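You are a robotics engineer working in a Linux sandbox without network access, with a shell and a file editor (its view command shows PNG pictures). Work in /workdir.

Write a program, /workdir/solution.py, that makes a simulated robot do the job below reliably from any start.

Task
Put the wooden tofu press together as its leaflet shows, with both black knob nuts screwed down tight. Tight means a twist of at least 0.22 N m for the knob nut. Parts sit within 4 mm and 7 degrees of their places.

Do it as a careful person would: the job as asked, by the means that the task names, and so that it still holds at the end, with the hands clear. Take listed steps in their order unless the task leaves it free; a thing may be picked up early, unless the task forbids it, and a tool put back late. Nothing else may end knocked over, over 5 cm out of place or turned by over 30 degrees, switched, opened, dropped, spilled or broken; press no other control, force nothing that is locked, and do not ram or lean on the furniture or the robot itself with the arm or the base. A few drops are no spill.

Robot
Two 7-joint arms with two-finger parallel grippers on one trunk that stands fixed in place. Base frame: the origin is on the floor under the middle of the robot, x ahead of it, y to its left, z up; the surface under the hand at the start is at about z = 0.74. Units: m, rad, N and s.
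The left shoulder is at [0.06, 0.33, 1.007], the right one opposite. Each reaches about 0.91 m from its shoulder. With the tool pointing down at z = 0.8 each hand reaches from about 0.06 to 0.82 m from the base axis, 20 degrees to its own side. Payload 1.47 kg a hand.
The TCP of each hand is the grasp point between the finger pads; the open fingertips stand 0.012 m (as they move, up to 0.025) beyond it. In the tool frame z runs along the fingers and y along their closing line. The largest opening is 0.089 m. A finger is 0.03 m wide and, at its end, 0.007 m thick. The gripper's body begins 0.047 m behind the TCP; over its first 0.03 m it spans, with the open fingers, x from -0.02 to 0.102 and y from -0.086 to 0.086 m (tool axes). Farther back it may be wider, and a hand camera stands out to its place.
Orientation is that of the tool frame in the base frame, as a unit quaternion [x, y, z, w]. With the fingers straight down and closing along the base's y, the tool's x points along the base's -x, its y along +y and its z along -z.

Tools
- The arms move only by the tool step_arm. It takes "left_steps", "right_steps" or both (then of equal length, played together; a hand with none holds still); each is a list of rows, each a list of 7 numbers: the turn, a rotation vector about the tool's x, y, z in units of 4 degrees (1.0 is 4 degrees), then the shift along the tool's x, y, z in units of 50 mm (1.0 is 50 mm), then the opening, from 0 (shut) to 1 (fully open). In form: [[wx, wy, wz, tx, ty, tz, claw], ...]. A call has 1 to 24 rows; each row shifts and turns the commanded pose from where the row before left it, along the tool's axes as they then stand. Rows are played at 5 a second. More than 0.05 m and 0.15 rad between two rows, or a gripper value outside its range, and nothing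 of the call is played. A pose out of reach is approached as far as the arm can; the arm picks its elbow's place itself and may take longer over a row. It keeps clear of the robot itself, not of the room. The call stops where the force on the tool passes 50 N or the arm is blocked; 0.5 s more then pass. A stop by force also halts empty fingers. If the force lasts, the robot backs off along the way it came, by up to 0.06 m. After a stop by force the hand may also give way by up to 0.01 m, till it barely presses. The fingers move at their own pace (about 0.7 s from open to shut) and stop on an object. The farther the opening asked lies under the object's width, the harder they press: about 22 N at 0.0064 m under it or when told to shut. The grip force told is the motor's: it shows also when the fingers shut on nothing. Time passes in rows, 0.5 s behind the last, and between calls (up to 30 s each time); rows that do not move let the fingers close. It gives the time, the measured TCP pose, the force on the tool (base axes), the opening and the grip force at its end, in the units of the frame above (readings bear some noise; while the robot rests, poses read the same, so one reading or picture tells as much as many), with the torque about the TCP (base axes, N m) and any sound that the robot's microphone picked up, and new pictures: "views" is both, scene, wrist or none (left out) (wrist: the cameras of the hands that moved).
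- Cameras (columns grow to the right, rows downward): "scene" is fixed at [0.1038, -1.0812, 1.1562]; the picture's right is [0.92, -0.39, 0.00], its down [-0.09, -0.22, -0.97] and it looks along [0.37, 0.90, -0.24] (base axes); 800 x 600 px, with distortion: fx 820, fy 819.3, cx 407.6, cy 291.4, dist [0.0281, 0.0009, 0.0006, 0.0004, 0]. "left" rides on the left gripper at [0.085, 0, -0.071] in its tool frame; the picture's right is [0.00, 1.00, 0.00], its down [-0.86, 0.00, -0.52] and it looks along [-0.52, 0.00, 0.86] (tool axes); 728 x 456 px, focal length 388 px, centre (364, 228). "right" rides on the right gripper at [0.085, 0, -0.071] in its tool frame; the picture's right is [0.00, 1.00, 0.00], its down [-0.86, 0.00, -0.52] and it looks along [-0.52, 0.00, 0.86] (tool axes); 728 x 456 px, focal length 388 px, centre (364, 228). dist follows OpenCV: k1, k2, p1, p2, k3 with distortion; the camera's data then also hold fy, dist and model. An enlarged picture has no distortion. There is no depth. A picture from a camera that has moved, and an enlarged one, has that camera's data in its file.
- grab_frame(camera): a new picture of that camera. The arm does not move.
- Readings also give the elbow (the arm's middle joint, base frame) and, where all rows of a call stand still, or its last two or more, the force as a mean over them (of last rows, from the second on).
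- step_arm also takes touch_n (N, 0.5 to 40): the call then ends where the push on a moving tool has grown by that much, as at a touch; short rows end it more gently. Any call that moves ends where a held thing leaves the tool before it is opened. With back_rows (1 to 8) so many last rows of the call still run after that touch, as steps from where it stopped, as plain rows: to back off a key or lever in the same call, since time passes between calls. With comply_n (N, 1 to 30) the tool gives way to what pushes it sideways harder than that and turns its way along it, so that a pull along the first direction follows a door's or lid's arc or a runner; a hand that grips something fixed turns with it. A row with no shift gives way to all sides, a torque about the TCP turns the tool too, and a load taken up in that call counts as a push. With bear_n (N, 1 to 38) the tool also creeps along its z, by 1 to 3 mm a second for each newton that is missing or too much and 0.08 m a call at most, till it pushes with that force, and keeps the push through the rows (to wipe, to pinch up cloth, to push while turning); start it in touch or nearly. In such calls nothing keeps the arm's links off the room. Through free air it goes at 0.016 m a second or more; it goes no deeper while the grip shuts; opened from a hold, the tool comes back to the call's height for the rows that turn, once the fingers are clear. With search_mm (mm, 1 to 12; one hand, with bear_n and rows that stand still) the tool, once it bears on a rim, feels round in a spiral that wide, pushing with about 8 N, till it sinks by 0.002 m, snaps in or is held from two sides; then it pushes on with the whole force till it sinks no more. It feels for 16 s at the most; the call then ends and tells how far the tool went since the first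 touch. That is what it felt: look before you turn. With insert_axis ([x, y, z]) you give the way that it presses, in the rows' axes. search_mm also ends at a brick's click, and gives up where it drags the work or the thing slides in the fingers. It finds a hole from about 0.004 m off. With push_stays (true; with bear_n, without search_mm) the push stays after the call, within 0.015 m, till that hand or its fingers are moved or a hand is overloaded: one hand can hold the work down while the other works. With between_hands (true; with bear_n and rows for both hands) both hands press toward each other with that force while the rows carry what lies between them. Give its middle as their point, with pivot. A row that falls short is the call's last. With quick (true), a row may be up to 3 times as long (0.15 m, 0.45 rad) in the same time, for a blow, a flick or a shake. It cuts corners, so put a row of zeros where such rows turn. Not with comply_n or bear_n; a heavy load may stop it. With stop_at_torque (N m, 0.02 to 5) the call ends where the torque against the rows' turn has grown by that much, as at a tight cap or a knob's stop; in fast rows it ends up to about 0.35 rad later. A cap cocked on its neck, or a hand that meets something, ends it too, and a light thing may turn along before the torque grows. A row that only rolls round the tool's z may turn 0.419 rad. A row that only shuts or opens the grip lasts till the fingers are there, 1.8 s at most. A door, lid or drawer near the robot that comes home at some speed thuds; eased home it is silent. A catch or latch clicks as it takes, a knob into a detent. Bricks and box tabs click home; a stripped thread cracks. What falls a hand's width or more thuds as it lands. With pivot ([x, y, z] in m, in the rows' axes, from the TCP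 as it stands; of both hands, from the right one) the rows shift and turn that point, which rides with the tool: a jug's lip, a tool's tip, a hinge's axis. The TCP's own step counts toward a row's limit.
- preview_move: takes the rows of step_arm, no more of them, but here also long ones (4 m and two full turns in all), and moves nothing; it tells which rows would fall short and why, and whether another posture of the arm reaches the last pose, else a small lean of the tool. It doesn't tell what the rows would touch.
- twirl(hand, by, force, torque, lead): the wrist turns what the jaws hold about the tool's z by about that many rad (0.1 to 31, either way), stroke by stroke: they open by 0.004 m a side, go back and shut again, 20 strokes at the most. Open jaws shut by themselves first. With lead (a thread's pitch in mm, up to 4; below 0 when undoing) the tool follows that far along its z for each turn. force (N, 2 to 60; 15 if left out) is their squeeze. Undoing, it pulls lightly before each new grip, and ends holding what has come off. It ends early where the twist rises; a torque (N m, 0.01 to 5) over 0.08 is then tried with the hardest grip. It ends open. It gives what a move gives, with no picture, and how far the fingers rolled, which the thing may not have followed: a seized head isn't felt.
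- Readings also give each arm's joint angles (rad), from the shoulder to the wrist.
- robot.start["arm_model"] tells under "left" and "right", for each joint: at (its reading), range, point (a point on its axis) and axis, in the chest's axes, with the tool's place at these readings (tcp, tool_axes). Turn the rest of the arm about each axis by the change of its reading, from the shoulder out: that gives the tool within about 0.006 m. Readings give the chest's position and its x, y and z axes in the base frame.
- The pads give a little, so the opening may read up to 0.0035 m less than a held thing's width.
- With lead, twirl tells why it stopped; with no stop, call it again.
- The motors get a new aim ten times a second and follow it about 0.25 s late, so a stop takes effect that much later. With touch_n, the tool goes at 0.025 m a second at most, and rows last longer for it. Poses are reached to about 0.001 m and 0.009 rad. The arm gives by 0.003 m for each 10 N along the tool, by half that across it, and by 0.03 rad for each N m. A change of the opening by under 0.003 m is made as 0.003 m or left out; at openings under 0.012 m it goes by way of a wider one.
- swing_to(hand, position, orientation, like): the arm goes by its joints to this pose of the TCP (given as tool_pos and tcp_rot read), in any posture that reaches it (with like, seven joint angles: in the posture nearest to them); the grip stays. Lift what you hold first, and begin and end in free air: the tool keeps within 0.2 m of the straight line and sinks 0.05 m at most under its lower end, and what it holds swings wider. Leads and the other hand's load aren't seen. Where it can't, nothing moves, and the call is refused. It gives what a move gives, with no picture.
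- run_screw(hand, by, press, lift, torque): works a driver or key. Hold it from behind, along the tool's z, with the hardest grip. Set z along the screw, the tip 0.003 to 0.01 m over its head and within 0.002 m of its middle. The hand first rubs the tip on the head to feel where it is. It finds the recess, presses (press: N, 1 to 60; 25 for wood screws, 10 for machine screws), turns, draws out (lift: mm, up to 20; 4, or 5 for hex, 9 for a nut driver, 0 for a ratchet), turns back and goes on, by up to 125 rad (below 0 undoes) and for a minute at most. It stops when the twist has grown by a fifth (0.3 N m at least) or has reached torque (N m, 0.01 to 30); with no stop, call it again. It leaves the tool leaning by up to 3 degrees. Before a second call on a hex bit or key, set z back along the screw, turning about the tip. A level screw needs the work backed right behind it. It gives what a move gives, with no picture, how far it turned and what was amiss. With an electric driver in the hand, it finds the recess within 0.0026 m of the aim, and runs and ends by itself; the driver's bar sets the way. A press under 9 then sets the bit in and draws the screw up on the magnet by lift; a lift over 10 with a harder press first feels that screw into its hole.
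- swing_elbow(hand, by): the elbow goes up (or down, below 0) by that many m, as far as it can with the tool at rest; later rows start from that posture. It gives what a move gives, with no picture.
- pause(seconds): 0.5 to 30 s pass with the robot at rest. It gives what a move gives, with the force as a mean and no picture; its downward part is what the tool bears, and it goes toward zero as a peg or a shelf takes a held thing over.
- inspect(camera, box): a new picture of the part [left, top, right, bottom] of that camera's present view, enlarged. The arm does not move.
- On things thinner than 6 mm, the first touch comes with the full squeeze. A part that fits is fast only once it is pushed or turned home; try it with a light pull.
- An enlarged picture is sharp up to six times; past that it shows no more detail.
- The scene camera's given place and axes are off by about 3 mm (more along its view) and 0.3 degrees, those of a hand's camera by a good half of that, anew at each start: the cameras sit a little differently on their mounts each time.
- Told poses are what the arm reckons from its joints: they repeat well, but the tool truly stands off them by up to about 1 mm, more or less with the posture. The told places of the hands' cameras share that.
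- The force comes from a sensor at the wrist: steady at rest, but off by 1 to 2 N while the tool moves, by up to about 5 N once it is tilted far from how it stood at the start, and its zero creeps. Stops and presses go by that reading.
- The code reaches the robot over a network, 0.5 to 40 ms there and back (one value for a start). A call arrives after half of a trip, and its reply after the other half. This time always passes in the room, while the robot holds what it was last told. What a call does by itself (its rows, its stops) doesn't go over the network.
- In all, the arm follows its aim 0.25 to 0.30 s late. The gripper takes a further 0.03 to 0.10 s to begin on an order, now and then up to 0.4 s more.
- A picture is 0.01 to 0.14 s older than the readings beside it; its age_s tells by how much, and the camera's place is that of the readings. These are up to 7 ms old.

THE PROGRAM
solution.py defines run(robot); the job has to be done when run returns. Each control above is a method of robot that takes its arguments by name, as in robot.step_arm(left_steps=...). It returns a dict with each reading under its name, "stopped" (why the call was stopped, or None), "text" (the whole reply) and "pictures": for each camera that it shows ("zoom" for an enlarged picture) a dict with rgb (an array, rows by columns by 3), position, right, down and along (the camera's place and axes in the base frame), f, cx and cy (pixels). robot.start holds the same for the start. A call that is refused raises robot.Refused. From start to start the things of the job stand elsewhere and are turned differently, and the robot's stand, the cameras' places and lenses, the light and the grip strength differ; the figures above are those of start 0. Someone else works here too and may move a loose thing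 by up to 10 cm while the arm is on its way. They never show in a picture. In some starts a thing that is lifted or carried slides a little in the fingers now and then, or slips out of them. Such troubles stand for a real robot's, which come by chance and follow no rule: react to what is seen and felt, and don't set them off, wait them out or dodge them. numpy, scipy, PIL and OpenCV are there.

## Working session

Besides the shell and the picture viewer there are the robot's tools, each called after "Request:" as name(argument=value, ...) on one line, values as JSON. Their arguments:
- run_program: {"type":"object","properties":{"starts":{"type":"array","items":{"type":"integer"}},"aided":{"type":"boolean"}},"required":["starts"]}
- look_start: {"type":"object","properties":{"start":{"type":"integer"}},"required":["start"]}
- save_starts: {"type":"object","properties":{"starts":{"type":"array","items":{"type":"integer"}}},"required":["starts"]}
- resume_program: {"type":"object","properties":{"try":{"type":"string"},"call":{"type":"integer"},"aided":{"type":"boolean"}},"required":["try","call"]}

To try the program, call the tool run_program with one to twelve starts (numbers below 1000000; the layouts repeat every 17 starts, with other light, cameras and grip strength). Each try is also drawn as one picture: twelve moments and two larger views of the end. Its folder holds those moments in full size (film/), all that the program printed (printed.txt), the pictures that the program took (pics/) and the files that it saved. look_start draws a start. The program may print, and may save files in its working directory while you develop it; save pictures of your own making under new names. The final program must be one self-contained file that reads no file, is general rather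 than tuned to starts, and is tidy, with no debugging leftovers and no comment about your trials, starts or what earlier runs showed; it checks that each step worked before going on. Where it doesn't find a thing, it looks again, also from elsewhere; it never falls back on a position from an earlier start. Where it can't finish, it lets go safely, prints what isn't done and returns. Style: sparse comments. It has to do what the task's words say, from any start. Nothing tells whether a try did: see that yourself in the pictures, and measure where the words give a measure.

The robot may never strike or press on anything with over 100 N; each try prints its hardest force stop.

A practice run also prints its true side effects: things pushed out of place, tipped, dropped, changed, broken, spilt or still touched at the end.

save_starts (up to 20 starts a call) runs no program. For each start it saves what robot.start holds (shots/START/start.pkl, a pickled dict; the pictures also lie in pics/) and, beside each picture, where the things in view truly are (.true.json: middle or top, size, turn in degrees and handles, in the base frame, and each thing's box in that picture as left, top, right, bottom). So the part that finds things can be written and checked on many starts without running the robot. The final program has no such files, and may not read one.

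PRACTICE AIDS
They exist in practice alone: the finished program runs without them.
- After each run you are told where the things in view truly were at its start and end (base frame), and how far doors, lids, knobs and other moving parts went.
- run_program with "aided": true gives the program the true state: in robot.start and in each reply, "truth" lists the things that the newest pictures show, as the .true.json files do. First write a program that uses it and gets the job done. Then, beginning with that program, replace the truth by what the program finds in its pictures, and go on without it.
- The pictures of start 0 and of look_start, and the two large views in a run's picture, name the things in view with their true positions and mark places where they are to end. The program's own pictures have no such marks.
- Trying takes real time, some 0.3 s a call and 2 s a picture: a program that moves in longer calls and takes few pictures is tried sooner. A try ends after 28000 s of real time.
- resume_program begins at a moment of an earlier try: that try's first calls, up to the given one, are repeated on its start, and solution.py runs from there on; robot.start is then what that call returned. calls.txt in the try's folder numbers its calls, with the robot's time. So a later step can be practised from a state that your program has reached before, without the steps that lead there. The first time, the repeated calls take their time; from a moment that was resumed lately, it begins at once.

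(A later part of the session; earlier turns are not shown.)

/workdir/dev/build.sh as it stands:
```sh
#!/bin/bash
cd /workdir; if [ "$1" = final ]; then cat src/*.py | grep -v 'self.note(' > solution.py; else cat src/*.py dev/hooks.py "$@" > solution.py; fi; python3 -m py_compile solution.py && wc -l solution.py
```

```bash
cd /workdir; cat src/g_scene.py src/g_wrench.py; cat dev/hooks.py dev/brief.sh dev/res.sh dev/log.sh
```

```text
# ---------------------------------------------------------------- what stands where

FREE = (0.02, 0.02, 0.01, 0.03, 0.03, 0.3)
RESTING = (0.02, 0.02, 1.5 * MM, 0.002, 0.002, 0.5)
CERTAIN, SURE, LIKELY, FAINT = 0.82, 0.74, 0.58, 0.42


class Thing:
    """seat: its place on the base, once it is in; lost: it has to be looked for; found: it has been, from close by."""

    def __init__(self, kind, T, found=False):
        self.kind, self.T, self.found = kind, T, found
        self.seat, self.tight, self.lost = None, False, False

    @property
    def middle(self):
        return apply(self.T, self.kind.middle)


def calibrate(hand, views, base):
    """Finds how the camera sits on the hand from pictures of the base taken all round."""
    for _ in range(2):
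        fits = [(view, fit(BASE.shape, base, [view], (), FREE, (5, 2.5, 1.2, 0.7))) for view in views]
        seen = [(view.tool, inv(view.tool @ hand.camera_fix) @ f.T) for view, f in fits if f.score > 0.6]
        if len(seen) < 3:
            raise Trouble('the base is not clear in the pictures')

        def misfit(x):
            errors = [inv(base @ flat_pose(*x[6:], 0)) @ tool @ nudge(x[:6]) @ T for tool, T in seen]
            errors = [np.r_[E[:3, 3] / (0.35 * MM), turn_vector(E[:3, :3]) / (0.08 * DEG)] for E in errors]
            return np.concatenate([*errors, x[:3] / (2 * MM), x[3:6] / 0.003])

        x = least_squares(misfit, np.zeros(9), x_scale=MM).x
        hand.camera_fix, base = nudge(x[:6]), base @ flat_pose(*x[6:], 0)
    return base


def settled(kind, T, rest):
    """The pose rest, slid and turned along the table to where T is."""
    spin = 0 if kind.round and abs(rest[2, 2]) > 0.9 else spin_of(T[:3, :3] @ rest[:3, :3].T)
    middle = apply(rest, kind.middle)
    return shifted(swung(rest, middle, Z * spin), (apply(T, kind.middle) - middle) * (1, 1, 0))


def squared(kind, T, within):
    """T with one of its axes set plumb, if that takes less than the angle given."""
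    if kind.round:
        T = T @ about(Z, np.arctan2(T[2, 1], T[2, 0]) / DEG)
    up = max((*T[:3, :3].T, *-T[:3, :3].T), key=lambda axis: axis[2])
    angle = np.arccos(min(up[2], 1))
    return swung(T, apply(T, kind.middle), unit(np.cross(up, Z)) * angle) if angle < within else T


def lowest(kind, T):
    return apply(T, kind.shape.skin)[:, 2].min()


def levelled(kind, T):
    """T set right down on the table or a holder, if it nearly lies there."""
    T = squared(kind, T, 3 * DEG)
    drop = min(TABLE + np.array([0, 9, RACK_TOP]) * MM - lowest(kind, T), key=abs)
    return shifted(T, drop * Z) if drop > -3 * MM else T


class Scene:
    def __init__(self):
        self.things, self.base, self.leaflet, self.holders = [], None, [], []
        self.clutter, self.area, self.bare = np.zeros((3, *MAP.size), np.uint8)

    def of(self, kind):
        return [thing for thing in self.things if thing.kind is kind]

    def seated(self, kind):
        return [thing for thing in self.of(kind) if thing.seat is not None]

    def shapes(self, *without):
        return [(thing.kind.shape, thing.T) for thing in self.things if thing not in without]

    def bulk(self, *without):
        return self.shapes(*without) + self.leaflet

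    def heights(self, *without):
        return Heights(self.bulk(*without) + self.holders, self.clutter)

    def occluders(self, thing, T):
        near = [(shape, S) for shape, S in self.shapes(thing) if norm(S[:2, 3] - T[:2, 3]) < 0.3]
        racked = thing.kind in (SIDE, END) and T[2, 2] > 0.99 and abs(T[2, 3] - TABLE - thing.kind.floor) < 3 * MM
        return near + [(SLOT, T)] * int(racked)

    def fit(self, thing, views, T, loose=RESTING, **options):
        """Fits the thing near T. loose holds for level axes through its middle."""
        frame = pose(apply(T, thing.kind.middle), turn(Z * spin_of(T)))
        within = inv(frame) @ T
        found = fit(Group([(thing.kind.shape, within)]), frame, views, self.occluders(thing, T), loose, **options)
        return found._replace(T=found.T @ within)

    def move_base(self, T):
        before, self.base.T = self.base.T, flat_pose(*T[:2, 3], yaw_of(T))
        for thing in self.things:
            if thing.seat is not None:
                thing.T = self.base.T @ inv(before) @ thing.T

    def follow_press(self, views, reaches=(5, 2.5, 1.2)):
        """Finds the base again by all that stands on it. Gives its pose as these pictures show it."""
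        members = [t for t in self.things if t is self.base or t.seat is not None and t.kind is not NUT]
        press = Group([(thing.kind.shape, inv(self.base.T) @ thing.T) for thing in members])
        whole = fit(press, self.base.T, views, self.shapes(*members), (0.01, 0.01, 0.003, 0.004, 0.004, 0.1), reaches)
        known = self.base.T
        self.move_base(whole.T)
        base = self.fit(self.base, views, whole.T, (MM, MM, 1.5 * MM, 0.003, 0.003, 0.01), reaches=(2.5, 1.2), scan=2)
        self.note('base', whole.score, base.score, base.seen)
        self.move_base(base.T if base.score > LIKELY else known)
        if base.score <= LIKELY:
            raise Trouble('the base is not where it was seen')
        return base.T

    def seat_of(self, kind, T):
        """The seat that a part at T is in, or None."""
        for k, seat in enumerate(kind.seats):
            off = inv(self.base.T @ seat) @ T
            shift = apply(off, kind.middle) - kind.middle + 4 * MM * Z * (kind is NUT)
            tipped = min(np.arccos(np.clip(off[2, 2] * twin[2, 2], -1, 1)) for twin in kind.twins)
            turned = 0 if kind.folds > 2 else min(apart(off, twin)[1] for twin in kind.twins)
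            if norm(shift[:2]) < 4 * MM and abs(shift[2]) < (8 if kind is NUT else 4) * MM and max(tipped, turned) < 0.1:
                return k
        return None

    def merit(self, thing, views, T):
        """How surely the pictures show the thing at T."""
        kind, others, rated = thing.kind, self.occluders(thing, T), []
        for view in views:
            way = view.camera[:3, 3] - apply(T, kind.middle)
            seen = len(visible_edges(view, kind.shape, T, others)[0])
            rated.append((seen * (seen > 30) * unit(way)[2] ** 4 / norm(way) ** 3, view))
        rated = [pair for pair in sorted(rated, key=first, reverse=True)[:3] if pair[0] > 0]
        if not rated:
            return 0.0
        weights, views = zip(*rated)
        fits = [self.fit(thing, [view], T, [1.5 * MM] * 3 + [0.006] * 3, reaches=(3, 1.5, 0.7)) for view in views]
        merit = np.average([f.score for f in fits], weights=weights)
        merit -= 0.5 * max(0.5 - colour_match(kind, T, views, others), 0)
        return merit - 0.5 * max(0.8 - bare_round(kind.shape, T, views, self.bulk(thing)), 0)

    def collides(self, thing, T):
        skin = thing.kind.shape.skin
        return any(shape.holds(apply(inv(S) @ T, skin), -3 * MM) for shape, S in self.shapes(thing))

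    def refined(self, thing, views, T):
        """Merit and pose of the thing, slid and turned along the table from T."""
        kind, found = thing.kind, []
        for guess in (T, swung(T, apply(T, kind.middle), Z * np.pi))[:1 + (kind is SIDE and T[2, 2] > 0.99)]:
            fitted = self.fit(thing, views, guess, scan=3 * (len(views) == 1)).T
            found.append((self.merit(thing, views, fitted), settled(kind, fitted, guess)))
        return max(found, key=first)

    def candidates(self, kind, views):
        """Merits and poses of the places where the pictures may show such a part as it is laid out, the best first."""
        guesses = Search(views, WORK, self.bulk()).best(kind, pose((TABLE + kind.floor) * Z), yaw_range(kind), kind.count + 3)
        return sorted((self.refined(Thing(kind, None), views, T) for _, T in guesses), key=first, reverse=True)

    def guesses(self, kind, views, grid, count):
        """Poses that the edges in the pictures suggest for a part that stands, or for a round one that lies."""
        search, lying = Search(views, grid, self.bulk()), pose((TABLE + kind.half[0]) * Z) @ about(Y, 90)
        found = search.best(kind, pose((TABLE + kind.floor) * Z), yaw_range(kind), count)
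        return [T for _, T in found + (search.best(kind, lying, yaw_range(kind, False), count) if kind.round else [])]

    def spots(self, kind, views):
        """Where a part may be, and how likely that is."""
        likely = Evidence(kind, views, Grid(0.3, 0.92, -0.5, 0.52, 5 * MM), self).likely(5, (0.06, np.pi))
        rated = [self.refined(Thing(kind, None), views, T) for T in self.guesses(kind, views, WORK, 3)]
        found = [(score, apply(T, kind.middle)) for score, T in likely + [(2 * merit - 1, T) for merit, T in rated]]
        return [(score, spot) for score, spot in found if score > 0.15 and self.bare[MAP.cells(spot)]]

    def locate(self, kind, views, spot):
        """Merit and pose of a part near the spot, however it lies."""
        bounds = np.repeat(spot[:2], 2) + (-0.15, 0.15, -0.15, 0.15)
        evidence = Evidence(kind, views, Grid(*bounds, 3 * MM), self)
        thing, loose, found = Thing(kind, None), [0.006] * 3 + [0.2] * 3, [(0.0, None)]
        guesses = [T for _, T in evidence.likely(10, (7 * MM, 0.2))] + self.guesses(kind, views, Grid(*bounds), 2)
        guesses = [self.fit(thing, views, T, loose, reaches=(8, 4, 2)) for T in guesses]
        for guess in sorted(guesses, key=lambda f: (0.5 - f.score) * f.seen)[:5]:
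            fitted = max((self.fit(thing, views, guess.T @ twin, loose, reaches=(5, 2.5, 1.2, 0.8))
                          for twin in kind.lookalikes), key=lambda f: (f.score - 0.5) * f.seen)
            T = levelled(kind, fitted.T)
            if apply(T, kind.middle)[0] > 0.3 and (not self.collides(thing, T) or self.seat_of(kind, T) is not None):
                colour = evidence.rate(np.array([T @ pose(kind.middle)]))[0]
                found.append((min(self.merit(thing, views, T), fitted.score + 0.1) + 0.2 * min(colour, 0.5), T))
        return max(found, key=first)

    def find_leaflet(self, views):
        behind = apply(self.base.T, BASE.shape.skin)[:, 0].max()
        search = Search(views, Grid(behind - 0.04, behind + 0.2, -0.35, 0.45), self.shapes())
        guesses = search.best(LEAFLET, pose(TABLE * Z), np.arange(-110, -69) * DEG, 5)
        loose = (0.02, 0.02, 1.5 * MM, 0.02, 0.02, 0.5)
        T = max((fit(LEAFLET.shape, T, views, self.shapes(), loose, (8, 4, 2)) for _, T in guesses), key=lambda f: f.score).T
        self.leaflet = [(LEAFLET_BULK, flat_pose(*T[:2, 3], yaw_of(T)))]

    def find_holders(self, views):
        search = Search(views, WORK)
        for kind in HOLDERS:
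            guesses = [T for _, T in search.best(kind, pose(TABLE * Z), yaw_range(kind), 4)]
            guesses += [flat_pose(*thing.T[:2, 3], yaw_of(thing.T)) for thing in self.of(SIDE) if thing.seat is None]
            merit, T = max((self.refined(Thing(kind, None), views, T) for T in guesses), key=first)
            self.note('holders', merit)
            if merit > (LIKELY if any(shape is kind.shape for shape, _ in self.holders) else FAINT):
                self.holders = [(shape, S) for shape, S in self.holders if shape is not kind.shape] + [(kind.shape, T)]

    def map_table(self, views):
        """Marks the area between the parts, the bare top round it, and the coloured things that are not parts."""
        MAP.fill(self.area, np.vstack([apply(T, shape.skin) for shape, T in self.shapes() + self.holders]), 1)
        odd, grey, seen = 0, 0, 0
        for view in views:
            image, valid = MAP.warp(view, TABLE + 0.006, self.bulk() + self.holders, 5)
            off = np.abs(tints(image) - view.hand.table_tint)
            odd = odd + (valid & (off[..., :2] > (0.2, 0.09)).any(2))
            grey, seen = grey + (valid & (off < (0.06, 0.04, 0.5)).all(2)), seen + valid
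        clutter = cv2.morphologyEx((odd > 0.6 * seen).astype(np.uint8), cv2.MORPH_OPEN, np.ones((3, 3)))
        self.clutter = cv2.dilate(cv2.morphologyEx(clutter, cv2.MORPH_CLOSE, np.ones((13, 13))), np.ones((5, 5)))
        patches = ndimage.label(ndimage.binary_opening((grey > 0.5 * seen) | (self.area > 0), iterations=6))[0]
        top = ndimage.binary_fill_holes(patches == np.bincount(patches[self.area > 0]).argmax())
        self.bare = top & (self.clutter == 0) | (self.area > 0)

    def stop_overs(self, thing, rests):
        """Poses for the thing on the freest places of the table, standing as in one of the rests."""
        kind, heights, places, poses = thing.kind, self.heights(thing), MAP.points(0), []
        room = ndimage.distance_transform_edt((heights.top < TABLE + MM) & (self.clutter == 0)) * MAP.step
        room = np.minimum(room, 2 * ndimage.distance_transform_edt(self.area) * MAP.step) * (places[..., 0] < 0.72)
        for _ in range(8 // len(rests) + 1):
            x, y, _ = spot = places[np.unravel_index(room.argmax(), room.shape)]
            room[norm(places - spot, axis=2) < 0.07] = 0
            for rest, yaw in itertools.product(rests, np.arange(0, 360, 30) * DEG):
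                T = flat_pose(x, y, yaw) @ pose(-rest[:3, :3] @ kind.middle, rest[:3, :3])
                poses.append(shifted(T, (TABLE - lowest(kind, T)) * Z))
        skins = spread(np.array(poses), kind.shape.skin) + 6 * MM * Z
        fitting = (heights.cost(skins) < 1) & self.area[MAP.cells(skins)].all(1)
        return list(itertools.compress(poses, fitting))

    def note(self, *args):
        pass



# ---------------------------------------------------------------- screwing down

TIGHT, TIGHT_ENOUGH = 0.31, 0.26


class Wrench:
    """A hand that turns the knob nut at T to and fro between the angles high and low about its rod."""

    def __init__(self, T, bottom, heights, hands):
        self.T, self.bottom, self.firm = T, bottom, False
        self.hand, self.grip, self.low, self.high = best_strokes(shifted(T, (bottom - T[2, 3]) * Z), heights, hands)

    @property
    def angle(self):
        middle = (self.low + self.high) / 2
        return middle + wrap(yaw_of(self.hand.T @ inv(self.grip.T)) - middle)

    @property
    def twist(self):
        hand = self.hand
        return (hand.torque + np.cross(hand.T[:3, 3] - self.T[:3, 3], hand.force))[2]

    def at(self, angle, sunk=0.0):
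        return flat_pose(*self.T[:2, 3], angle, max(self.T[2, 3] - sunk, self.bottom)) @ self.grip.T

    def swing(self, to, step=0.13, lead=0.0, **options):
        start = self.angle
        angles = np.linspace(start, to, int(abs(to - start) / step) + 2)[1:]
        return self.hand.play([self.at(angle, lead * (start - angle)) for angle in angles], **options)

    def turn(self, to, step, **options):
        start, lead = self.angle, THREAD_PITCH * MM / (2 * np.pi)
        stopped = self.swing(to, step, lead, **options)
        self.T = self.T @ flat_pose(0, 0, self.angle - start, lead * (self.angle - start))
        return stopped

    def stroke(self):
        """Grips, turns and lets go. Gives the twist that the nut bore twice running, and whether the fingers slid."""
        hand, free = self.hand, self.twist
        holds = hand.close_on(self.grip.width)
        gap, twists, borne = hand.gap, [], 0
        while holds and self.angle > self.low + 2 * DEG and borne < TIGHT and len(twists) < 60:
            if self.firm:
                self.turn(self.angle - 3 * DEG, 1.2 * DEG)
                twists.append(self.twist - free)
                borne = max(borne, min(twists[-2:]) * (len(twists) > 1))
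                self.firm = len(twists) < 3 or max(twists[-3:]) > 0.08
            else:
                self.firm, twists = self.turn(self.low, 0.1, stop_at_torque=0.1) is not None, twists + [0]
            holds = hand.gap < gap + 0.7 * MM
        self.log = twists, gap, hand.gap
        hand.open(self.grip.gap)
        return borne, not holds


# dev hooks
import sys, pickle, traceback
np.set_printoptions(precision=2,suppress=True,linewidth=200)
LOG=[]; VIEWS=[]; NOW=[0]
def six_of(T): return np.r_[T[:3,3]*1e3,turn_vector(T[:3,:3])/DEG]
_look=Hand.look
def look(self):
    v=_look(self); v.n=len(VIEWS); VIEWS.append(dict(side=self.side,rgb=v.rgb,f=v.f,centre=v.centre,tool=v.tool,gap=self.gap,fix=self.camera_fix,tint=self.table_tint,things=[(t.kind.name,t.T,t.seat) for t in JOB.scene.things],load=self.load and (self.load.kind.name,self.grip.T))); return v
Hand.look=look
_cu=Hand.close_ups
def close_ups(self,view):
    vs=_cu(self,view)
    for v in vs: ZOOMS.append(dict(side=self.side,rgb=v.rgb,f=v.f,centre=v.centre,tool=v.tool,gap=self.gap,fix=self.camera_fix,tint=self.table_tint,things=[],of=len(VIEWS)-1,load=(self.load.kind.name,self.grip.T)))
    return vs
Hand.close_ups=close_ups
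ZOOMS=[]
_read=Hand.read; ELBOW=[9]
def read(self,r):
    _read(self,r); self.text=r.get('text',''); self.F=r[self.side+'_finger_force']; e=r[self.side+'_elbow'][2]
    if e<ELBOW[0]-.02: ELBOW[0]=e; print('   elbow',self.side,e,r['time_s']) if e<1.1 else 0
Hand.read=read
_play=Hand.play
def play(self,poses,**o):
    r=_play(self,poses,**o)
    if r and 'as much as was asked' not in r and 'stop_at_torque' not in o: print('   STOP',self.side,r[:200],self.joints)
    return r
Hand.play=play
_fol=Hand.follow
def follow(self,way,*a,**o):
    try: _fol(self,way,*a,**o)
    except Lost: raise
    except Trouble as t:
        print('   FAIL',self.side,six_of(self.T)[:3].round(),'goal',six_of(way[-1])[:3].round(),np.round(np.array(apart(self.T,way[-1]))*(1e3,57)),np.round(self.joints,2),'reach',round(norm(self.wrist(way[-1])[0]),3),[l for l in self.text.splitlines() if 'row' in l]); raise
Hand.follow=follow
_ref=Scene.refined
def refined(self,thing,views,T):
    r=_ref(self,thing,views,T)
    if len(views)==1: print(f'   refined v{views[0].n}',thing.kind.name,round(r[0],2),six_of(inv(T)@r[1])[[0,1,5]])
    return r
Scene.refined=refined
def truth_of(job): return ''
def note(self,what,*a):
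    if what=='held':
        h,fs,g,H=a; up=np.sign((h.T@H)[2,2]); print(f'   v{len(VIEWS)-1}',' '.join(f'{f.score:.2f}' for f in fs[:3]),len(fs),(six_of(inv(H)@g.T)[[0,1,2,4]]*(1,1,up,1)).round(1))
    elif what=='located': print(f'   located v{len(VIEWS)-1}',a[0].name,f'{a[1]:.2f}',a[2] is not None and ((apply(a[2],a[0].middle)*1e3).round(),a[2][2,:3].round(2)))
    elif what in('base','miss','holders','stood'): OUT[-1]+=f' {what[0]} '+' '.join(f'{x:.2g}' if x<9 else f'{x:.0f}' for x in a)
    elif what=='plan':
        thing,k,p=a
        if p: self.nominal=p.grip.T
        print('PLAN',thing.kind.name,thing.middle*1e3,k,p and f"{p.hand.side} cost {p.cost:.1f} tilt {np.arccos(-(p.start@p.grip.T)[2,2])/DEG:.0f} lean {p.lean/DEG:.0f} tip {apply(p.grip.T,finger_tip(p.grip.width)*Z)*1e3}")
    elif what=='gripped':
        OUT[-1]+=f' gap {a[0].gap} F{a[0].F}'
    elif what in('mouth','down'): OUT[-1]+=f' {what} {a[0]:.1f}'+'!'*(len(a)>1 and bool(a[1]))
    elif what=='seated':
        t,f,P=a; off=inv(P)@f.T; print(f'   IN v{len(VIEWS)-1} {f.score:.2f} n{f.seen}',((apply(off,t.kind.middle)-t.kind.middle)*1e3).round(1),(turn_vector(off[:3,:3])/DEG).round(1))
    elif what=='nut': print(f'   nut v{len(VIEWS)-1} {a[0].score:.2f}',six_of(inv(a[1])@a[0].T)[[0,1,2,5]].round(1),f'z{a[0].T[2,3]*1e3-740:.1f} t{a[2]/2/np.pi:.1f}')
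    elif what=='stroke': OUT[-1]+=f' | {a[0]:.2f} {"slip" if a[1] else ""} '+' '.join(f'{t*100:.0f}' for t in a[2].log[0])+f' g{a[2].log[1]*1e3:.1f}'
    else: print('  ',what,*[np.round(x,3 if what in('nut','creep','stroke','closed','open') else 1).tolist() if isinstance(x,(float,np.ndarray)) else x for x in a])
Job.note=note; Scene.note=note
_init=Job.__init__
def init(self,robot):
    global JOB
    JOB=self; _init(self,robot)
Job.__init__=init
_run=run
_print=print; OUT=['']
def print(*a): OUT.append(' '.join(map(str,a)))
class Counter:
    def __init__(s,robot): s.r=robot; s.n=RESUME[1] if RESUME else 0
    def __getattr__(s,k):
        a=getattr(s.r,k)
        if not callable(a) or isinstance(a,type): return a
        def f(**kw):
            s.n+=1; return a(**kw)
        return f
RESUME=None; SNAPS={}
def snap(job):
    sc=job.scene; n=job.hands[0].robot.n
    if any(h.load for h in job.hands): return
    SNAPS[n]=dict(things=[(t.kind.name,t.T,t.seat,t.tight) for t in sc.things],leaflet=[T for _,T in sc.leaflet],holders=[([k.shape for k in HOLDERS].index(sh),T) for sh,T in sc.holders],area=np.packbits(sc.area),bare=np.packbits(sc.bare),clutter=np.packbits(sc.clutter),hands=[{k:getattr(h,k) for k in ('camera_fix','bias','table_tint','opening','parked')} for h in job.hands])
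    print(f'@{n}')
def snapped(f):
    def g(self,*a):
        snap(self); return f(self,*a)
    return g
Job.install=snapped(Job.install); Job.tighten=snapped(Job.tighten)
_survey=Job.survey
def survey(self):
    if not RESUME: return _survey(self)
    s=pickle.load(open(f'/workdir/runs/{RESUME[0]}/snaps.pkl','rb'))[RESUME[1]]; sc=self.scene
    kinds={k.name:k for k in (BASE,)+STEPS}
    for name,T,seat,tight in s['things']:
        t=Thing(kinds[name],T); t.seat=seat; t.tight=tight; sc.things.append(t)
    sc.base=sc.of(BASE)[0]; sc.leaflet=[(LEAFLET_BULK,T) for T in s['leaflet']]; sc.holders=[(HOLDERS[k].shape,T) for k,T in s['holders']]; self.surveyed=True; sc.bare=np.unpackbits(s.get('bare',s['area']))[:MAP.size[0]*MAP.size[1]].reshape(MAP.size); sc.area=np.unpackbits(s['area'])[:MAP.size[0]*MAP.size[1]].reshape(MAP.size); sc.clutter=np.unpackbits(s['clutter'])[:MAP.size[0]*MAP.size[1]].reshape(MAP.size)
    for h,d in zip(self.hands,s['hands']): h.__dict__.update(d); h.rest()
Job.survey=survey
DROPS={}; CUR=[None]; TIP=[0]
_play2=Hand.play
def play2(self,poses,**o):
    if self.load and CUR[0] is not None:
        for k,(A,B) in enumerate(zip([self.T,*poses],poses)):
            CUR[0]-=norm(A[:3,3]-B[:3,3])
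            if CUR[0]<0:
                CUR[0]=None; _play2(self,poses[:k+1],**o); TIP[0] and _play2(self,between(self.T,shifted(swung(self.T,self.T[:3,3],(self.T@inv(self.grip.T))[:3,0]*TIP[0]*DEG),.02*Z))); t=self.unload(); t.lost=True; self.open(self.grip.gap)
                raise Lost(f'INJECTED {t.kind.name} at {(t.middle*1e3).round()}')
    return _play2(self,poses,**o)
Hand.play=play2
_take=Job.take
def take(self,thing,plan):
    d=DROPS.get(thing.kind.name); CUR[0]=d.pop(0) if d and not thing.found and not hasattr(thing,'tried') else None; thing.tried=1
    CUR[0],TIP[0]=CUR[0] if isinstance(CUR[0],tuple) else (CUR[0],0)
    return _take(self,thing,plan)
Job.take=take
_refresh=Job.refresh
def refresh(self):
    if RESUME and not SNAPS: return survey(self)
    _refresh(self)
Job.refresh=refresh
def run(robot):
    try: _run(Counter(robot))
    except Exception: print('Trace',traceback.format_exc().splitlines()[-1][:100]); sys.exc_info()[0] is Trouble or print(traceback.format_exc()[-500:])
    open('log.txt','w').write('\n'.join(OUT)+'\n'); _print('\n'.join(l.split(' b 0')[0][:90] for l in OUT if l.startswith(('Troub','Trace','Not','The')))[-600:])
    pickle.dump(SNAPS,open('snaps.pkl','wb'))
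    VIEWS.extend(ZOOMS)
    for v in VIEWS: v['rgb']=cv2.imencode('.png',v['rgb'])[1]
    pickle.dump(VIEWS,open('views.pkl','wb'))
#!/bin/bash
/workdir/dev/log.sh $1 | grep -v '^ v[0-9]\|elbow\|^ nut v' | sed 's/ b 0\.[0-9]* 0\.[0-9]* [0-9]*//g; s/array(//g' | cut -c1-130
#!/bin/bash
cd /workdir; r=$1; n=$2; shift 2; echo "RESUME=('$r',$n)" > /tmp/res.py; dev/build.sh /tmp/res.py "$@"
#!/bin/bash
sed 's/  */ /g; s/\[ /[/g; s/ \]/]/g' /workdir/runs/$1/log.txt | cut -c1-170
```

```bash
cd /workdir; dev/build.sh; ls runs | tail -5; cat dev/common.py | head -80; cat dev/loc.py dev/show.py
```

```text
2081 solution.py
029_start5
029_start7
030_start6
030_start9
031_start12
import glob, pickle, json, sys, time
exec(''.join(open(f).read() for f in sorted(glob.glob('/workdir/src/*.py'))))
np.set_printoptions(precision=2,suppress=True,linewidth=220)
class FakeHand:
    def __init__(s): s.gap=0.0887; s.camera_fix=np.eye(4)
def draw(view,shape,T,others=(),im=None,col=(255,0,0)):
    im=view.rgb.copy() if im is None else im
    p,_=visible_edges(view,shape,T,others)
    for u in view.project(apply(T,p))[0]: cv2.circle(im,(int(u[0]*16),int(u[1]*16)),16,col,-1,cv2.LINE_AA,4)
    return im
def montage(ims,cols,f,w=728):
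    ims=[cv2.resize(i,(w,int(w*456/728)),interpolation=cv2.INTER_AREA) for i in ims]
    while len(ims)%cols: ims.append(np.zeros_like(ims[0]))
    cv2.imwrite(f,np.vstack([np.hstack(ims[i:i+cols]) for i in range(0,len(ims),cols)])[:,:,::-1])
def six_of(T): return np.r_[T[:3,3]*1e3,turn_vector(T[:3,:3])/DEG]
def load_views(f):
    H={'left':FakeHand(),'right':FakeHand()}; V=[]
    for name,side,d,gap,q in pickle.load(open(f,'rb')):
        v=View.__new__(View); v.hand=H[side]; v.hand.side=side; v.__dict__.update(d); v.fingers=fingers_shape(round(gap,3)); v.blurs={}; v.name=name; V.append(v)
    return H,V
KINDS={k.name:k for k in (BASE,)+STEPS}
def load_run(d):
    V=[]
    for n,e in enumerate(pickle.load(open(f'/workdir/runs/{d}/views.pkl','rb'))):
        v=View.__new__(View); v.hand=FakeHand(); v.hand.side=e['side']; v.hand.camera_fix=e['fix']; v.hand.table_tint=e['tint']; v.__dict__.update(e); v.rgb=cv2.imdecode(e['rgb'],1); v.fingers=fingers_shape(round(e['gap'],3)); v.blurs={}; v.n=n; V.append(v)
    return V
def scene_of(v):
    sc=Scene()
    for name,T,seat in v.things:
        t=Thing(KINDS[name],T); t.seat=seat; sc.things.append(t)
    if sc.things: sc.base=sc.of(BASE)[0]
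    return sc
def overlay(v,scale=1,items=None):
    im=cv2.resize(v.rgb,None,fx=scale,fy=scale,interpolation=cv2.INTER_CUBIC)
    items=items if items is not None else [(KINDS[n].shape,T) for n,T,_ in v.things]
    for i,(sh,T) in enumerate(items):
        p,_=visible_edges(v,sh,T,[o for j,o in enumerate(items) if j!=i])
        for u in (v.project(apply(T,p))[0]+.5)*scale-.5: cv2.circle(im,(int(u[0]*16),int(u[1]*16)),16,[(255,0,0),(0,255,0),(0,128,255),(255,0,255)][i%4],-1,cv2.LINE_AA,4)
    cv2.putText(im,f'v{v.n} {v.hand.side}',(5,20),0,.7,(255,255,0),2)
    return im

def full_scene(run,v):
    sc=scene_of(v); S=pickle.load(open(f'/workdir/runs/{run}/snaps.pkl','rb')); s=S[min(S)]
    sc.leaflet=[(LEAFLET_BULK,T) for T in s['leaflet']]; sc.holders=[(HOLDERS[k].shape,T) for k,T in s['holders']]
    sc.area,sc.clutter=(np.unpackbits(s[k])[:MAP.size[0]*MAP.size[1]].reshape(MAP.size) for k in ('area','clutter'))
    return sc

MAPS={}
def mapped(run,V,n):
    if run not in MAPS:
        k=min(v.n for v in V if len(v.things)==13); H={s:[v for v in V if v.side==s][-1].hand for s in ('left','right')}
        for v in V[:k]: v.hand=H[v.side]
        sc=full_scene(run,V[k]); sc.holders=[]; sc.note=print; sc.find_holders(V[:k]); sc.area[:]=0; sc.map_table(V[:k]); MAPS[run]=sc
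    sc=full_scene(run,V[n]); sc.bare,sc.holders,sc.clutter=MAPS[run].bare,MAPS[run].holders,MAPS[run].clutter; return sc
exec(open('/workdir/dev/common.py').read())
# usage: loc.py RUN kind:first-last[:o]...
run=sys.argv[1]; V=load_run(run); ims=[]
for a in sys.argv[2:]:
    k,r=a.split(':')[:2]; kind=[x for x in STEPS if k in x.name][0]; i,j=map(int,r.split('-')); views=V[i:j+1]; sc=mapped(run,V,j); t0=time.time()
    if a.endswith(':o'):
        if a.count(':')>2 or len(sc.of(kind))==kind.count: sc.things=[t for t in sc.things if t.kind is not kind or t.seat is not None]
        print(a,[(round(float(s),2),(p*1e3).round().tolist()) for s,p in sc.spots(kind,views)],round(time.time()-t0)); continue
    v=views[0]; spot=apply(v.camera,.24*unit(np.array([0,-.15,1])))
    m,T=sc.locate(kind,views,spot); print(a,round(m,2),(apply(T,kind.middle)*1e3).round(1),T[2,:3].round(2),round(time.time()-t0))
    ims.append(overlay(views[0],items=[(kind.shape,T)]))
if ims: montage(ims,3,'/workdir/dev/m.png',600)
exec(open('/workdir/dev/common.py').read())
V=load_run(sys.argv[1]); ims=[overlay(V[int(n.rstrip('r'))],items=[] if n.endswith('r') else None) for n in sys.argv[2:]]
montage(ims,2 if len(ims)<=4 else 3,'/workdir/dev/m.png',728 if len(ims)<=4 else 600)
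```

Request:
run_program(starts=[3,4])

```text
start 3: the program ran to its end; ended at 2235 s after 1349 calls; force stops 0; side effects: none; picture: runs/032_start3/film.png
truly, at the start (base frame, m): tofu press base middle [0.605, 0.114, 0.811], turned -97.0 degrees; ribbed drain board middle [0.461, 0.398, 0.749], turned 61.0 degrees; grooved side board middle [0.6, 0.366, 0.779], turned -86.0 degrees; end board middle [0.556, 0.313, 0.774], turned -86.0 degrees; grooved side board middle [0.648, 0.369, 0.779], turned -86.0 degrees; end board middle [0.549, 0.412, 0.774], turned -86.0 degrees; pressing lid middle [0.469, -0.173, 0.767], turned -77.0 degrees; round pressing block middle [0.445, 0.147, 0.753], turned -111.0 degrees; stop sleeve middle [0.599, -0.151, 0.79], turned 66.0 degrees; stop sleeve middle [0.573, -0.209, 0.79], turned 66.0 degrees; cross bar middle [0.387, 0.087, 0.749], turned -88.0 degrees; knob nut middle [0.649, -0.068, 0.749], turned -119.0 degrees; knob nut middle [0.75, -0.102, 0.749], turned -86.0 degrees; green tea mooncake middle [0.567, -0.345, 0.761], turned -75.0 degrees; baked mooncake middle [0.477, -0.345, 0.761], turned -100.0 degrees; cooling board middle [0.522, -0.345, 0.745], turned -90.0 degrees
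truly, at the end (base frame, m): tofu press base middle [0.606, 0.122, 0.811], turned -96.0 degrees; ribbed drain board middle [0.606, 0.123, 0.768], turned -96.0 degrees; grooved side board middle [0.642, 0.119, 0.785], turned -96.0 degrees; end board middle [0.6, 0.059, 0.79], turned -6.0 degrees; grooved side board middle [0.571, 0.127, 0.785], turned 84.0 degrees; end board middle [0.613, 0.188, 0.79], turned -7.0 degrees; pressing lid middle [0.469, -0.173, 0.767], turned -77.0 degrees; round pressing block middle [0.445, 0.147, 0.753], turned -111.0 degrees; stop sleeve middle [0.599, -0.151, 0.79], turned 66.0 degrees; stop sleeve middle [0.573, -0.209, 0.79], turned 66.0 degrees; cross bar middle [0.387, 0.087, 0.749], turned -88.0 degrees; knob nut middle [0.649, -0.068, 0.749], turned -119.0 degrees; knob nut middle [0.75, -0.102, 0.749], turned -86.0 degrees; silver divider middle [0.517, 0.635, 0.784], turned -90.0 degrees; silver divider middle [0.552, 0.635, 0.784], turned -90.0 degrees; red gift box front wall middle [0.401, -0.62, 0.741], turned to 0.0 degrees (shut 90.0, open 0.0)
truly, parts that move: red gift box front wall turns from 90 (shut) to 0 (open) degrees: 0 at the start, 0 to 0 on the way, 0 at the end; red gift box left front ear turns from 90 (shut) to 0 (open) degrees: -0 at the start, -0 to -0 on the way, -0 at the end
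Trouble: the end board slipped out of the fingers
Trouble: the end board does not sit in its place
Trouble: one end board is missing
Trouble: one end board is missing
Trouble: one end board is missing
Trouble: one end board is missing
Trouble: one end board is missing
Trouble: one end board is missing
Trouble: one end board is missing
Trouble: one end board is missing
Trouble: one end board is missing
Trouble: one end board is missing
Trouble: one end board is missing
Trouble: one end board is missing
Not done: 1 end board to put in, 1 lid to put in, 1 pressing block to put in, 2 sleeve to

start 4: the program ran to its end; ended at 1872 s after 1031 calls; force stops 0; side effects: none; picture: runs/032_start4/film.png
truly, at the start (base frame, m): tofu press base middle [0.671, 0.068, 0.811], turned -87.0 degrees; ribbed drain board middle [0.803, 0.355, 0.749], turned -62.0 degrees; grooved side board middle [0.602, 0.316, 0.779], turned -83.0 degrees; end board middle [0.561, 0.26, 0.774], turned -83.0 degrees; grooved side board middle [0.649, 0.322, 0.779], turned -83.0 degrees; end board middle [0.548, 0.36, 0.774], turned -83.0 degrees; pressing lid middle [0.508, -0.265, 0.767], turned -177.0 degrees; round pressing block middle [0.59, -0.145, 0.753], turned 90.0 degrees; stop sleeve middle [0.712, -0.179, 0.79], turned 86.0 degrees; stop sleeve middle [0.708, -0.243, 0.79], turned 86.0 degrees; cross bar middle [0.47, 0.012, 0.749], turned -98.0 degrees; knob nut middle [0.644, -0.313, 0.749], turned 162.0 degrees; knob nut middle [0.555, 0.099, 0.749], turned 154.0 degrees; green drying rack middle [0.602, 0.316, 0.751], turned -83.0 degrees; baked mooncake middle [0.527, -0.395, 0.761], turned -100.0 degrees; cooling board middle [0.572, -0.395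, 0.745], turned -90.0 degrees
truly, at the end (base frame, m): tofu press base middle [0.67, 0.068, 0.811], turned -86.0 degrees; ribbed drain board middle [0.67, 0.068, 0.768], turned -86.0 degrees; grooved side board middle [0.634, 0.066, 0.785], turned 94.0 degrees; end board middle [0.676, 0.004, 0.79], turned 4.0 degrees; grooved side board middle [0.712, 0.071, 0.785], turned -86.0 degrees; end board middle [0.668, 0.133, 0.79], turned 4.0 degrees; pressing lid middle [0.462, -0.236, 0.757], turned 97.0 degrees; round pressing block middle [0.59, -0.145, 0.753], turned 90.0 degrees; stop sleeve middle [0.712, -0.179, 0.79], turned 86.0 degrees; stop sleeve middle [0.708, -0.243, 0.79], turned 86.0 degrees; cross bar middle [0.47, 0.012, 0.749], turned -98.0 degrees; knob nut middle [0.644, -0.313, 0.749], turned 162.0 degrees; knob nut middle [0.555, 0.099, 0.749], turned 154.0 degrees; silver divider middle [0.567, 0.585, 0.784], turned -90.0 degrees; red gift box left front ear middle [0.452, -0.557, 0.741], turned to -0.0 degrees (shut 90.0, open 0.0); red gift box front wall middle [0.451, -0.67, 0.741], turned to 0.0 degrees (shut 90.0, open 0.0)
truly, parts that move: red gift box left front ear turns from 90 (shut) to 0 (open) degrees: -0 at the start, -0 to -0 on the way, -0 at the end; red gift box front wall turns from 90 (shut) to 0 (open) degrees: 0 at the start, 0 to 0 on the way, 0 at the end; red gift box left outer wall turns from 90 (shut) to 0 (open) degrees: -0 at the start, -0 to -0 on the way, -0 at the end
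thing above the lid
Trouble: the fingers met something above the lid
Trouble: the fingers met something above the lid
Trouble: the fingers met something above the lid
Trouble: the fingers met something above the lid
Trouble: the fingers met something above the lid
Trouble: the fingers met something above the lid
Trouble: the fingers met something above the lid
Trouble: the fingers met something above the lid
Trouble: the left arm did not get through (None)
Trouble: the fingers met something above the lid
Not done: 1 lid to put in, 1 pressing block to put in, 2 sleeve to put in, 1 cross bar to
```

```bash
cd /workdir; dev/brief.sh 032_start3 | head -70; echo ------; dev/brief.sh 032_start4 | head -90
```

```text
 h 0.63 h 0.85
@87
PLAN drain board [461.23 399.18 749.] 0 left cost 2.9 tilt 0 lean 0 tip [22. 0. 11.]
 refined v12 drain board 0.95 [1.08 0.45 -0.27] gap 0.0507 F27.7
 IN v15 0.94 n356 [-0. -0.2 -1.5] [-0.2 0. 0.1]
@117
PLAN side board [600.59 366.02 779.] 0 left cost 0.7 tilt 10 lean 0 tip [-14. 0. 38.]
 refined v16 side board 0.98 [-0.53 0.13 0.34] gap 0.012 F27.4
 landed 9.7 [-0.7, -0.4, 3.2] [75.8, 17.0, -0.0] -0.4
 retry [-0.1, -1.0, 0.0]
 landed 9.6 [-1.1, 1.0, 3.5] [-69.8, 15.0, -1.5] 0.6
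 retry [0.2, 0.4, -0.0]
 landed 14.5 [-0.9, 0.2, 3.6] [58.3, 0.1, -0.0] -0.0
 retry [0.0, -0.8, 0.0]
 retry [-0.8, -0.9, 0.0]
 landed 9.9 [0.4, 0.8, 3.4] [-73.7, 1.2, -1.5] 0.6
 retry [-0.5, 0.2, 0.0]
 IN v31 0.98 n141 [-0.5 -0.2 1.6] [-0.4 0.1 -0.]
@225
PLAN side board [648.5 369.52 779.] 1 left cost 0.7 tilt 10 lean 0 tip [14. 0. 38.]
 refined v32 side board 0.98 [0.06 0.49 0.57] gap 0.012 F27.5
 IN v35 0.98 n142 [0.5 -0.3 1.] [-0.2 -0.6 0.1]
@257
PLAN end board [556.2 312.88 774.] 0 left cost 4.1 tilt 25 lean 0 tip [0. 0. 39.]
 refined v36 end board 0.89 [-1.15 0.05 0.1] gap 0.0099 F27.6
 IN v40 0.89 n159 [-0.6 0. 3.9] [0.1 -0.4 0.1]
@287
PLAN end board [549.83 411.51 774.] 1 left cost 4.1 tilt 25 lean 0 tip [0. 0. 39.]
 refined v41 end board 0.94 [-1.17 0.98 0.2] gap 0.0099 F28.1
Trouble: the end board slipped out of the fingers h 0.77 h 0.88
 spots end board (0.68, 550.0, 414.0, 782.0) (0.81, 550.0, 414.0, 774.0) (0.4, 548.0, 410.0, 760.0)
 located v48 end board 0.83 ([548., 414., 775.]), [-0., 0., -1.]))
@348
PLAN end board [548.38 413.92 775.] 1 left cost 5.5 tilt 35 lean 0 tip [-6. 0. 39.]
 refined v49 end board 0.94 [-1.23 -0.45 0.29] gap 0.0099 F27.9
 IN v52 0.91 n163 [-0.2 -0.6 4.9] [0.8 0.1 -0.1]
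Trouble: the end board does not sit in its place
 refined v61 knob nut 0.82 [0.25 -0.35 0.58]
 doubt knob nut 0.8 h 0.86 h 0.76
 spots end board (0.4, 548.0, 410.0, 760.0) (0.4, 614.0, 178.0, 760.0)
 located v64 end board 0.55 ([648., 414., 889.]), [-0.41, -0.87, -0.29]))
 located v66 end board 0.50 ([642., 270., 894.]), [-0.06, 0.11, 0.99]))
 located v69 end board 0.52 ([608., 185., 797.]), [-1. , -0.03, -0.05]))
 located v71 end board 0.47 ([612., 184., 801.]), [-0.97, 0.07, -0.25]))
@496
Trouble: one end board is missing h 0.82 h 0.68
 spots end board (0.4, 548.0, 410.0, 760.0) (0.4, 614.0, 178.0, 760.0)
 located v78 end board 0.00 ([548., 390., 771.]), [0.02, -0.17, 0.99]))
 located v81 end board 0.51 ([607., 187., 796.]), [0.99, -0.12, -0.]))
 located v83 end board 0.57 ([612., 188., 799.]), [1., 0., -0.]))
@572
Trouble: one end board is missing h 0.81 h 0.74
 spots end board (0.4, 548.0, 410.0, 760.0) (0.4, 614.0, 178.0, 760.0)
 located v90 end board 0.24 ([653., 413., 875.]), [-0.34, -0.72, -0.6]))
 located v93 end board 0.61 ([607., 188., 800.]), [1., -0., 0.]))
 located v95 end board 0.55 ([608., 188., 799.]), [0.98, -0. , 0.18]))
@646
Trouble: one end board is missing
 refined v100 knob nut 0.75 [0.41 -0.1 1.14]
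 doubt knob nut 0.8 h 0.88 h 0.69
 spots end board (0.4, 548.0, 410.0, 760.0) (0.4, 614.0, 178.0, 760.0)
 located v103 end board 0.38 ([646., 405., 895.]), [-0.09, -0.02, -1.]))
 located v106 end board 0.60 ([606., 188., 800.]), [1., -0., -0.]))
 located v108 end board 0.58 ([607., 188., 797.]), [1. , -0.01, 0.08]))
@727
Trouble: one end board is missing h 0.82 h 0.83
 spots end board (0.4, 548.0, 410.0, 760.0) (0.4, 614.0, 178.0, 760.0)
 located v115 end board 0.36 ([639., 432., 883.]), [-0.78, 0.03, 0.62]))
 located v118 end board 0.00 False
@790
------

 refined v12 sleeve 0.76 [0.05 -0.17 0.]
 refined v13 sleeve 0.65 [1.2 -2.51 0.] h 0.69 h 0.88
@91
PLAN drain board [802.8 353.53 749.] 0 left cost 6.6 tilt 15 lean 0 tip [0. 0. 11.]
 refined v14 drain board 0.96 [1.08 0.76 -0.16]
 IN v18 0.97 n356 [0.3 0. -1.4] [-0.1 0.1 -0.1]
@122
PLAN side board [601.64 315.56 779.] 1 left cost 0.7 tilt 10 lean 0 tip [14. 0. 38.]
 refined v19 side board 0.99 [0.75 1.34 -0.33] gap 0.012 F23.0
 IN v22 0.98 n140 [0.4 -0.2 1.2] [-0.2 0.2 0.]
@151
PLAN side board [649.15 321.31 779.] 0 left cost 0.9 tilt 10 lean 0 tip [-14. 0. 38.]
 refined v23 side board 0.97 [0.64 0.87 -0.33] gap 0.012 F22.7
 IN v26 0.98 n132 [-0.5 0.1 0.5] [-0.1 0.3 0.1]
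@179
PLAN end board [560.28 260.48 774.] 0 left cost 4.1 tilt 25 lean 0 tip [0. 0. 39.]
 refined v27 end board 0.9 [-1.8 0.88 -0.48] gap 0.01 F23.3
 IN v30 0.94 n155 [-0.3 -0.3 1.8] [0.5 -0.5 -0.1]
@207
PLAN end board [547.63 359.52 774.] 1 left cost 5.3 tilt 30 lean 0 tip [0. 0. 42.]
 refined v31 end board 0.95 [-1.4 1.03 0.31] gap 0.01 F22.4
 landed 52.1 [-0.4, 0.4, 3.2] [12.4, -5.0, -0.1] 3.8 down 7.3
 IN v34 0.88 n161 [-0.7 0.6 2.7] [1.1 -0.2 0.7]
@238
PLAN lid [507.66 -265.52 765.] 0 right cost 1.8 tilt 10 lean 0 tip [0. 0. 16.]
 refined v35 lid 0.87 [0.07 0.15 -0.23] gap 0.048 F22.9
Trouble: the lid sits askew in the fingers
 refined v42 lid 0.06 [1.92 -2.76 -0.26]
 doubt lid 0.1 h 0.8 h 0.72
 spots lid (0.69, 477.0, -238.0, 756.0) (0.5, 458.0, -205.0, 862.0) (0.4, 500.0, -236.0, 760.0)
 located v45 lid 0.99 ([475., -238., 758.]), [0.01, -0.84, -0.54]))
@325
PLAN lid [475.47 -237.95 757.7] aside right cost 1.9 tilt 22 lean 0 tip [0. 2. 31.]
 refined v46 lid 0.65 [-0.3 -0.07 -0.08]
Trouble: the fingers met something above the lid h 0.87 h 0.74
 spots lid (0.57, 454.0, -253.0, 788.0) (0.4, 476.0, -238.0, 760.0)
 located v53 lid 0.99 ([475., -238., 758.]), [0.01, -0.85, -0.53]))
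@379
PLAN lid [474.89 -238.16 757.65] aside right cost 4.9 tilt 22 lean 0 tip [0. 2. 31.]
 refined v54 lid 0.62 [-0.57 -0.32 -0.05]
Trouble: the fingers met something above the lid h 0.82 h 0.86
 spots lid (0.58, 456.0, -232.0, 798.0) (0.4, 475.0, -238.0, 760.0)
 located v61 lid 0.98 ([474., -238., 758.]), [-0. , 0.85, -0.53]))
@433
PLAN lid [473.7 -238.5 757.68] aside left cost 10.8 tilt 7 lean -4 tip [0. 4. 39.]
 refined v62 lid 0.78 [1.33 -0.58 0.1]
Trouble: the fingers met something above the lid h 0.77 h 0.71
 spots lid (0.69, 474.0, -238.0, 755.0) (0.5, 458.0, -209.0, 857.0) (0.4, 473.0, -237.0, 760.0)
 located v69 lid 1.00 ([473., -238., 758.]), [0. , -0.84, -0.53]))
@492
PLAN lid [472.95 -237.55 757.7] aside right cost 7.9 tilt 22 lean 0 tip [0. 2. 31.]
 refined v70 lid 0.63 [-0.49 -0.27 -0.03]
Trouble: the fingers met something above the lid h 0.87 h 0.75
 spots lid (0.57, 451.0, -255.0, 789.0) (0.4, 473.0, -237.0, 760.0)
 located v77 lid 0.99 ([471., -239., 758.]), [0.01, -0.85, -0.53]))
@546
PLAN lid [471.24 -239.03 757.66] aside left cost 10.3 tilt 7 lean 4 tip [0. -4. 39.]
 refined v78 lid 0.62 [-1.78 0.22 -0.02]
Trouble: the fingers met something above the lid
 refined v83 sleeve 0.83 [0.71 -0.29 0.]
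 doubt sleeve 0.8 h 0.81 h 0.84
 spots lid (0.58, 452.0, -228.0, 799.0) (0.4, 471.0, -237.0, 760.0)
 located v86 lid 0.98 ([469., -239., 758.]), [0. , 0.84, -0.54]))
@611
PLAN lid [469.01 -238.59 757.72] aside left cost 13.4 tilt 7 lean -4 tip [0. 4. 39.]
 refined v87 lid 0.73 [2.6 -0.98 0.1]
Trouble: the fingers met something above the lid
 refined v92 sleeve 0.88 [0.8 -0.35 0.]
 doubt sleeve 0.9 h 0.76 h 0.7
 spots lid (0.7, 471.0, -238.0, 757.0) (0.52, 453.0, -209.0, 855.0) (0.4, 467.0, -236.0, 760.0)
 located v95 lid 1.01 ([468., -238., 758.]), [0.01, -0.85, -0.53]))
@676
PLAN lid [468.15 -237.96 757.69] aside right cost 10.9 tilt 22 lean 0 tip [0. 2. 31.]
 refined v96 lid 0.63 [-0.48 -0.24 -0.1]
Trouble: the fingers met something above the lid h 0.88 h 0.71
 spots lid (0.56, 448.0, -248.0, 795.0) (0.4, 469.0, -237.0, 760.0)
 located v103 lid 0.99 ([468., -238., 758.]), [0.01, -0.85, -0.53]))
@734
PLAN lid [467.62 -238.22 757.69] aside left cost 12.9 tilt 7 lean 4 tip [0. -4. 39.]
 refined v104 lid 0.61 [-1.51 0.06 -0.09]
Trouble: the fingers met something above the lid
 refined v109 sleeve 0.89 [1.42 -0.18 0.]
 doubt sleeve 0.9 h 0.81 h 0.82
 spots lid (0.58, 452.0, -232.0, 799.0) (0.4, 467.0, -237.0, 760.0)
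 located v112 lid 0.97 ([466., -237., 758.]), [-0. , -0.85, -0.53]))
@801
PLAN lid [466.24 -236.96 757.7] aside right cost 13.9 tilt 22 lean 0 tip [0. 2. 31.]
 refined v113 lid 0.63 [0.08 -0.2 0.08]
Trouble: the fingers met something above the lid h 0.77 h 0.75
```

```bash
cd /workdir; dev/log.sh 032_start4 | sed -n '/PLAN lid/,+8p' | head -12; python3 dev/show.py 032_start4 35 36r 37r 43r 45r 46r
```

```text
PLAN lid [507.66 -265.52 765.] 0 right cost 1.8 tilt 10 lean 0 tip [0. 0. 16.]
 refined v35 lid 0.87 [0.07 0.15 -0.23] gap 0.048 F22.9
 v36 0.22 0.23 0.21 33 [-0.1 -22.1 -3.4 0.2]
Trouble: the lid sits askew in the fingers
 v37 0.11 0.13 0.10 33 [0.4 14.7 -8.3 -0.5] s 1.2 b 0.83 0.86 734
 refined v42 lid 0.06 [1.92 -2.76 -0.26]
 doubt lid 0.1 h 0.8 h 0.72
 spots lid (0.69, 477.0, -238.0, 756.0) (0.5, 458.0, -205.0, 862.0) (0.4, 500.0, -236.0, 760.0)
 located v45 lid 0.99 (array([475., -238., 758.]), array([0.01, -0.84, -0.54]))
PLAN lid [475.47 -237.95 757.7] aside right cost 1.9 tilt 22 lean 0 tip [0. 2. 31.]
 refined v46 lid 0.65 [-0.3 -0.07 -0.08]
Trouble: the fingers met something above the lid b 0.72 0.67 1172 h 0.87 h 0.74
```

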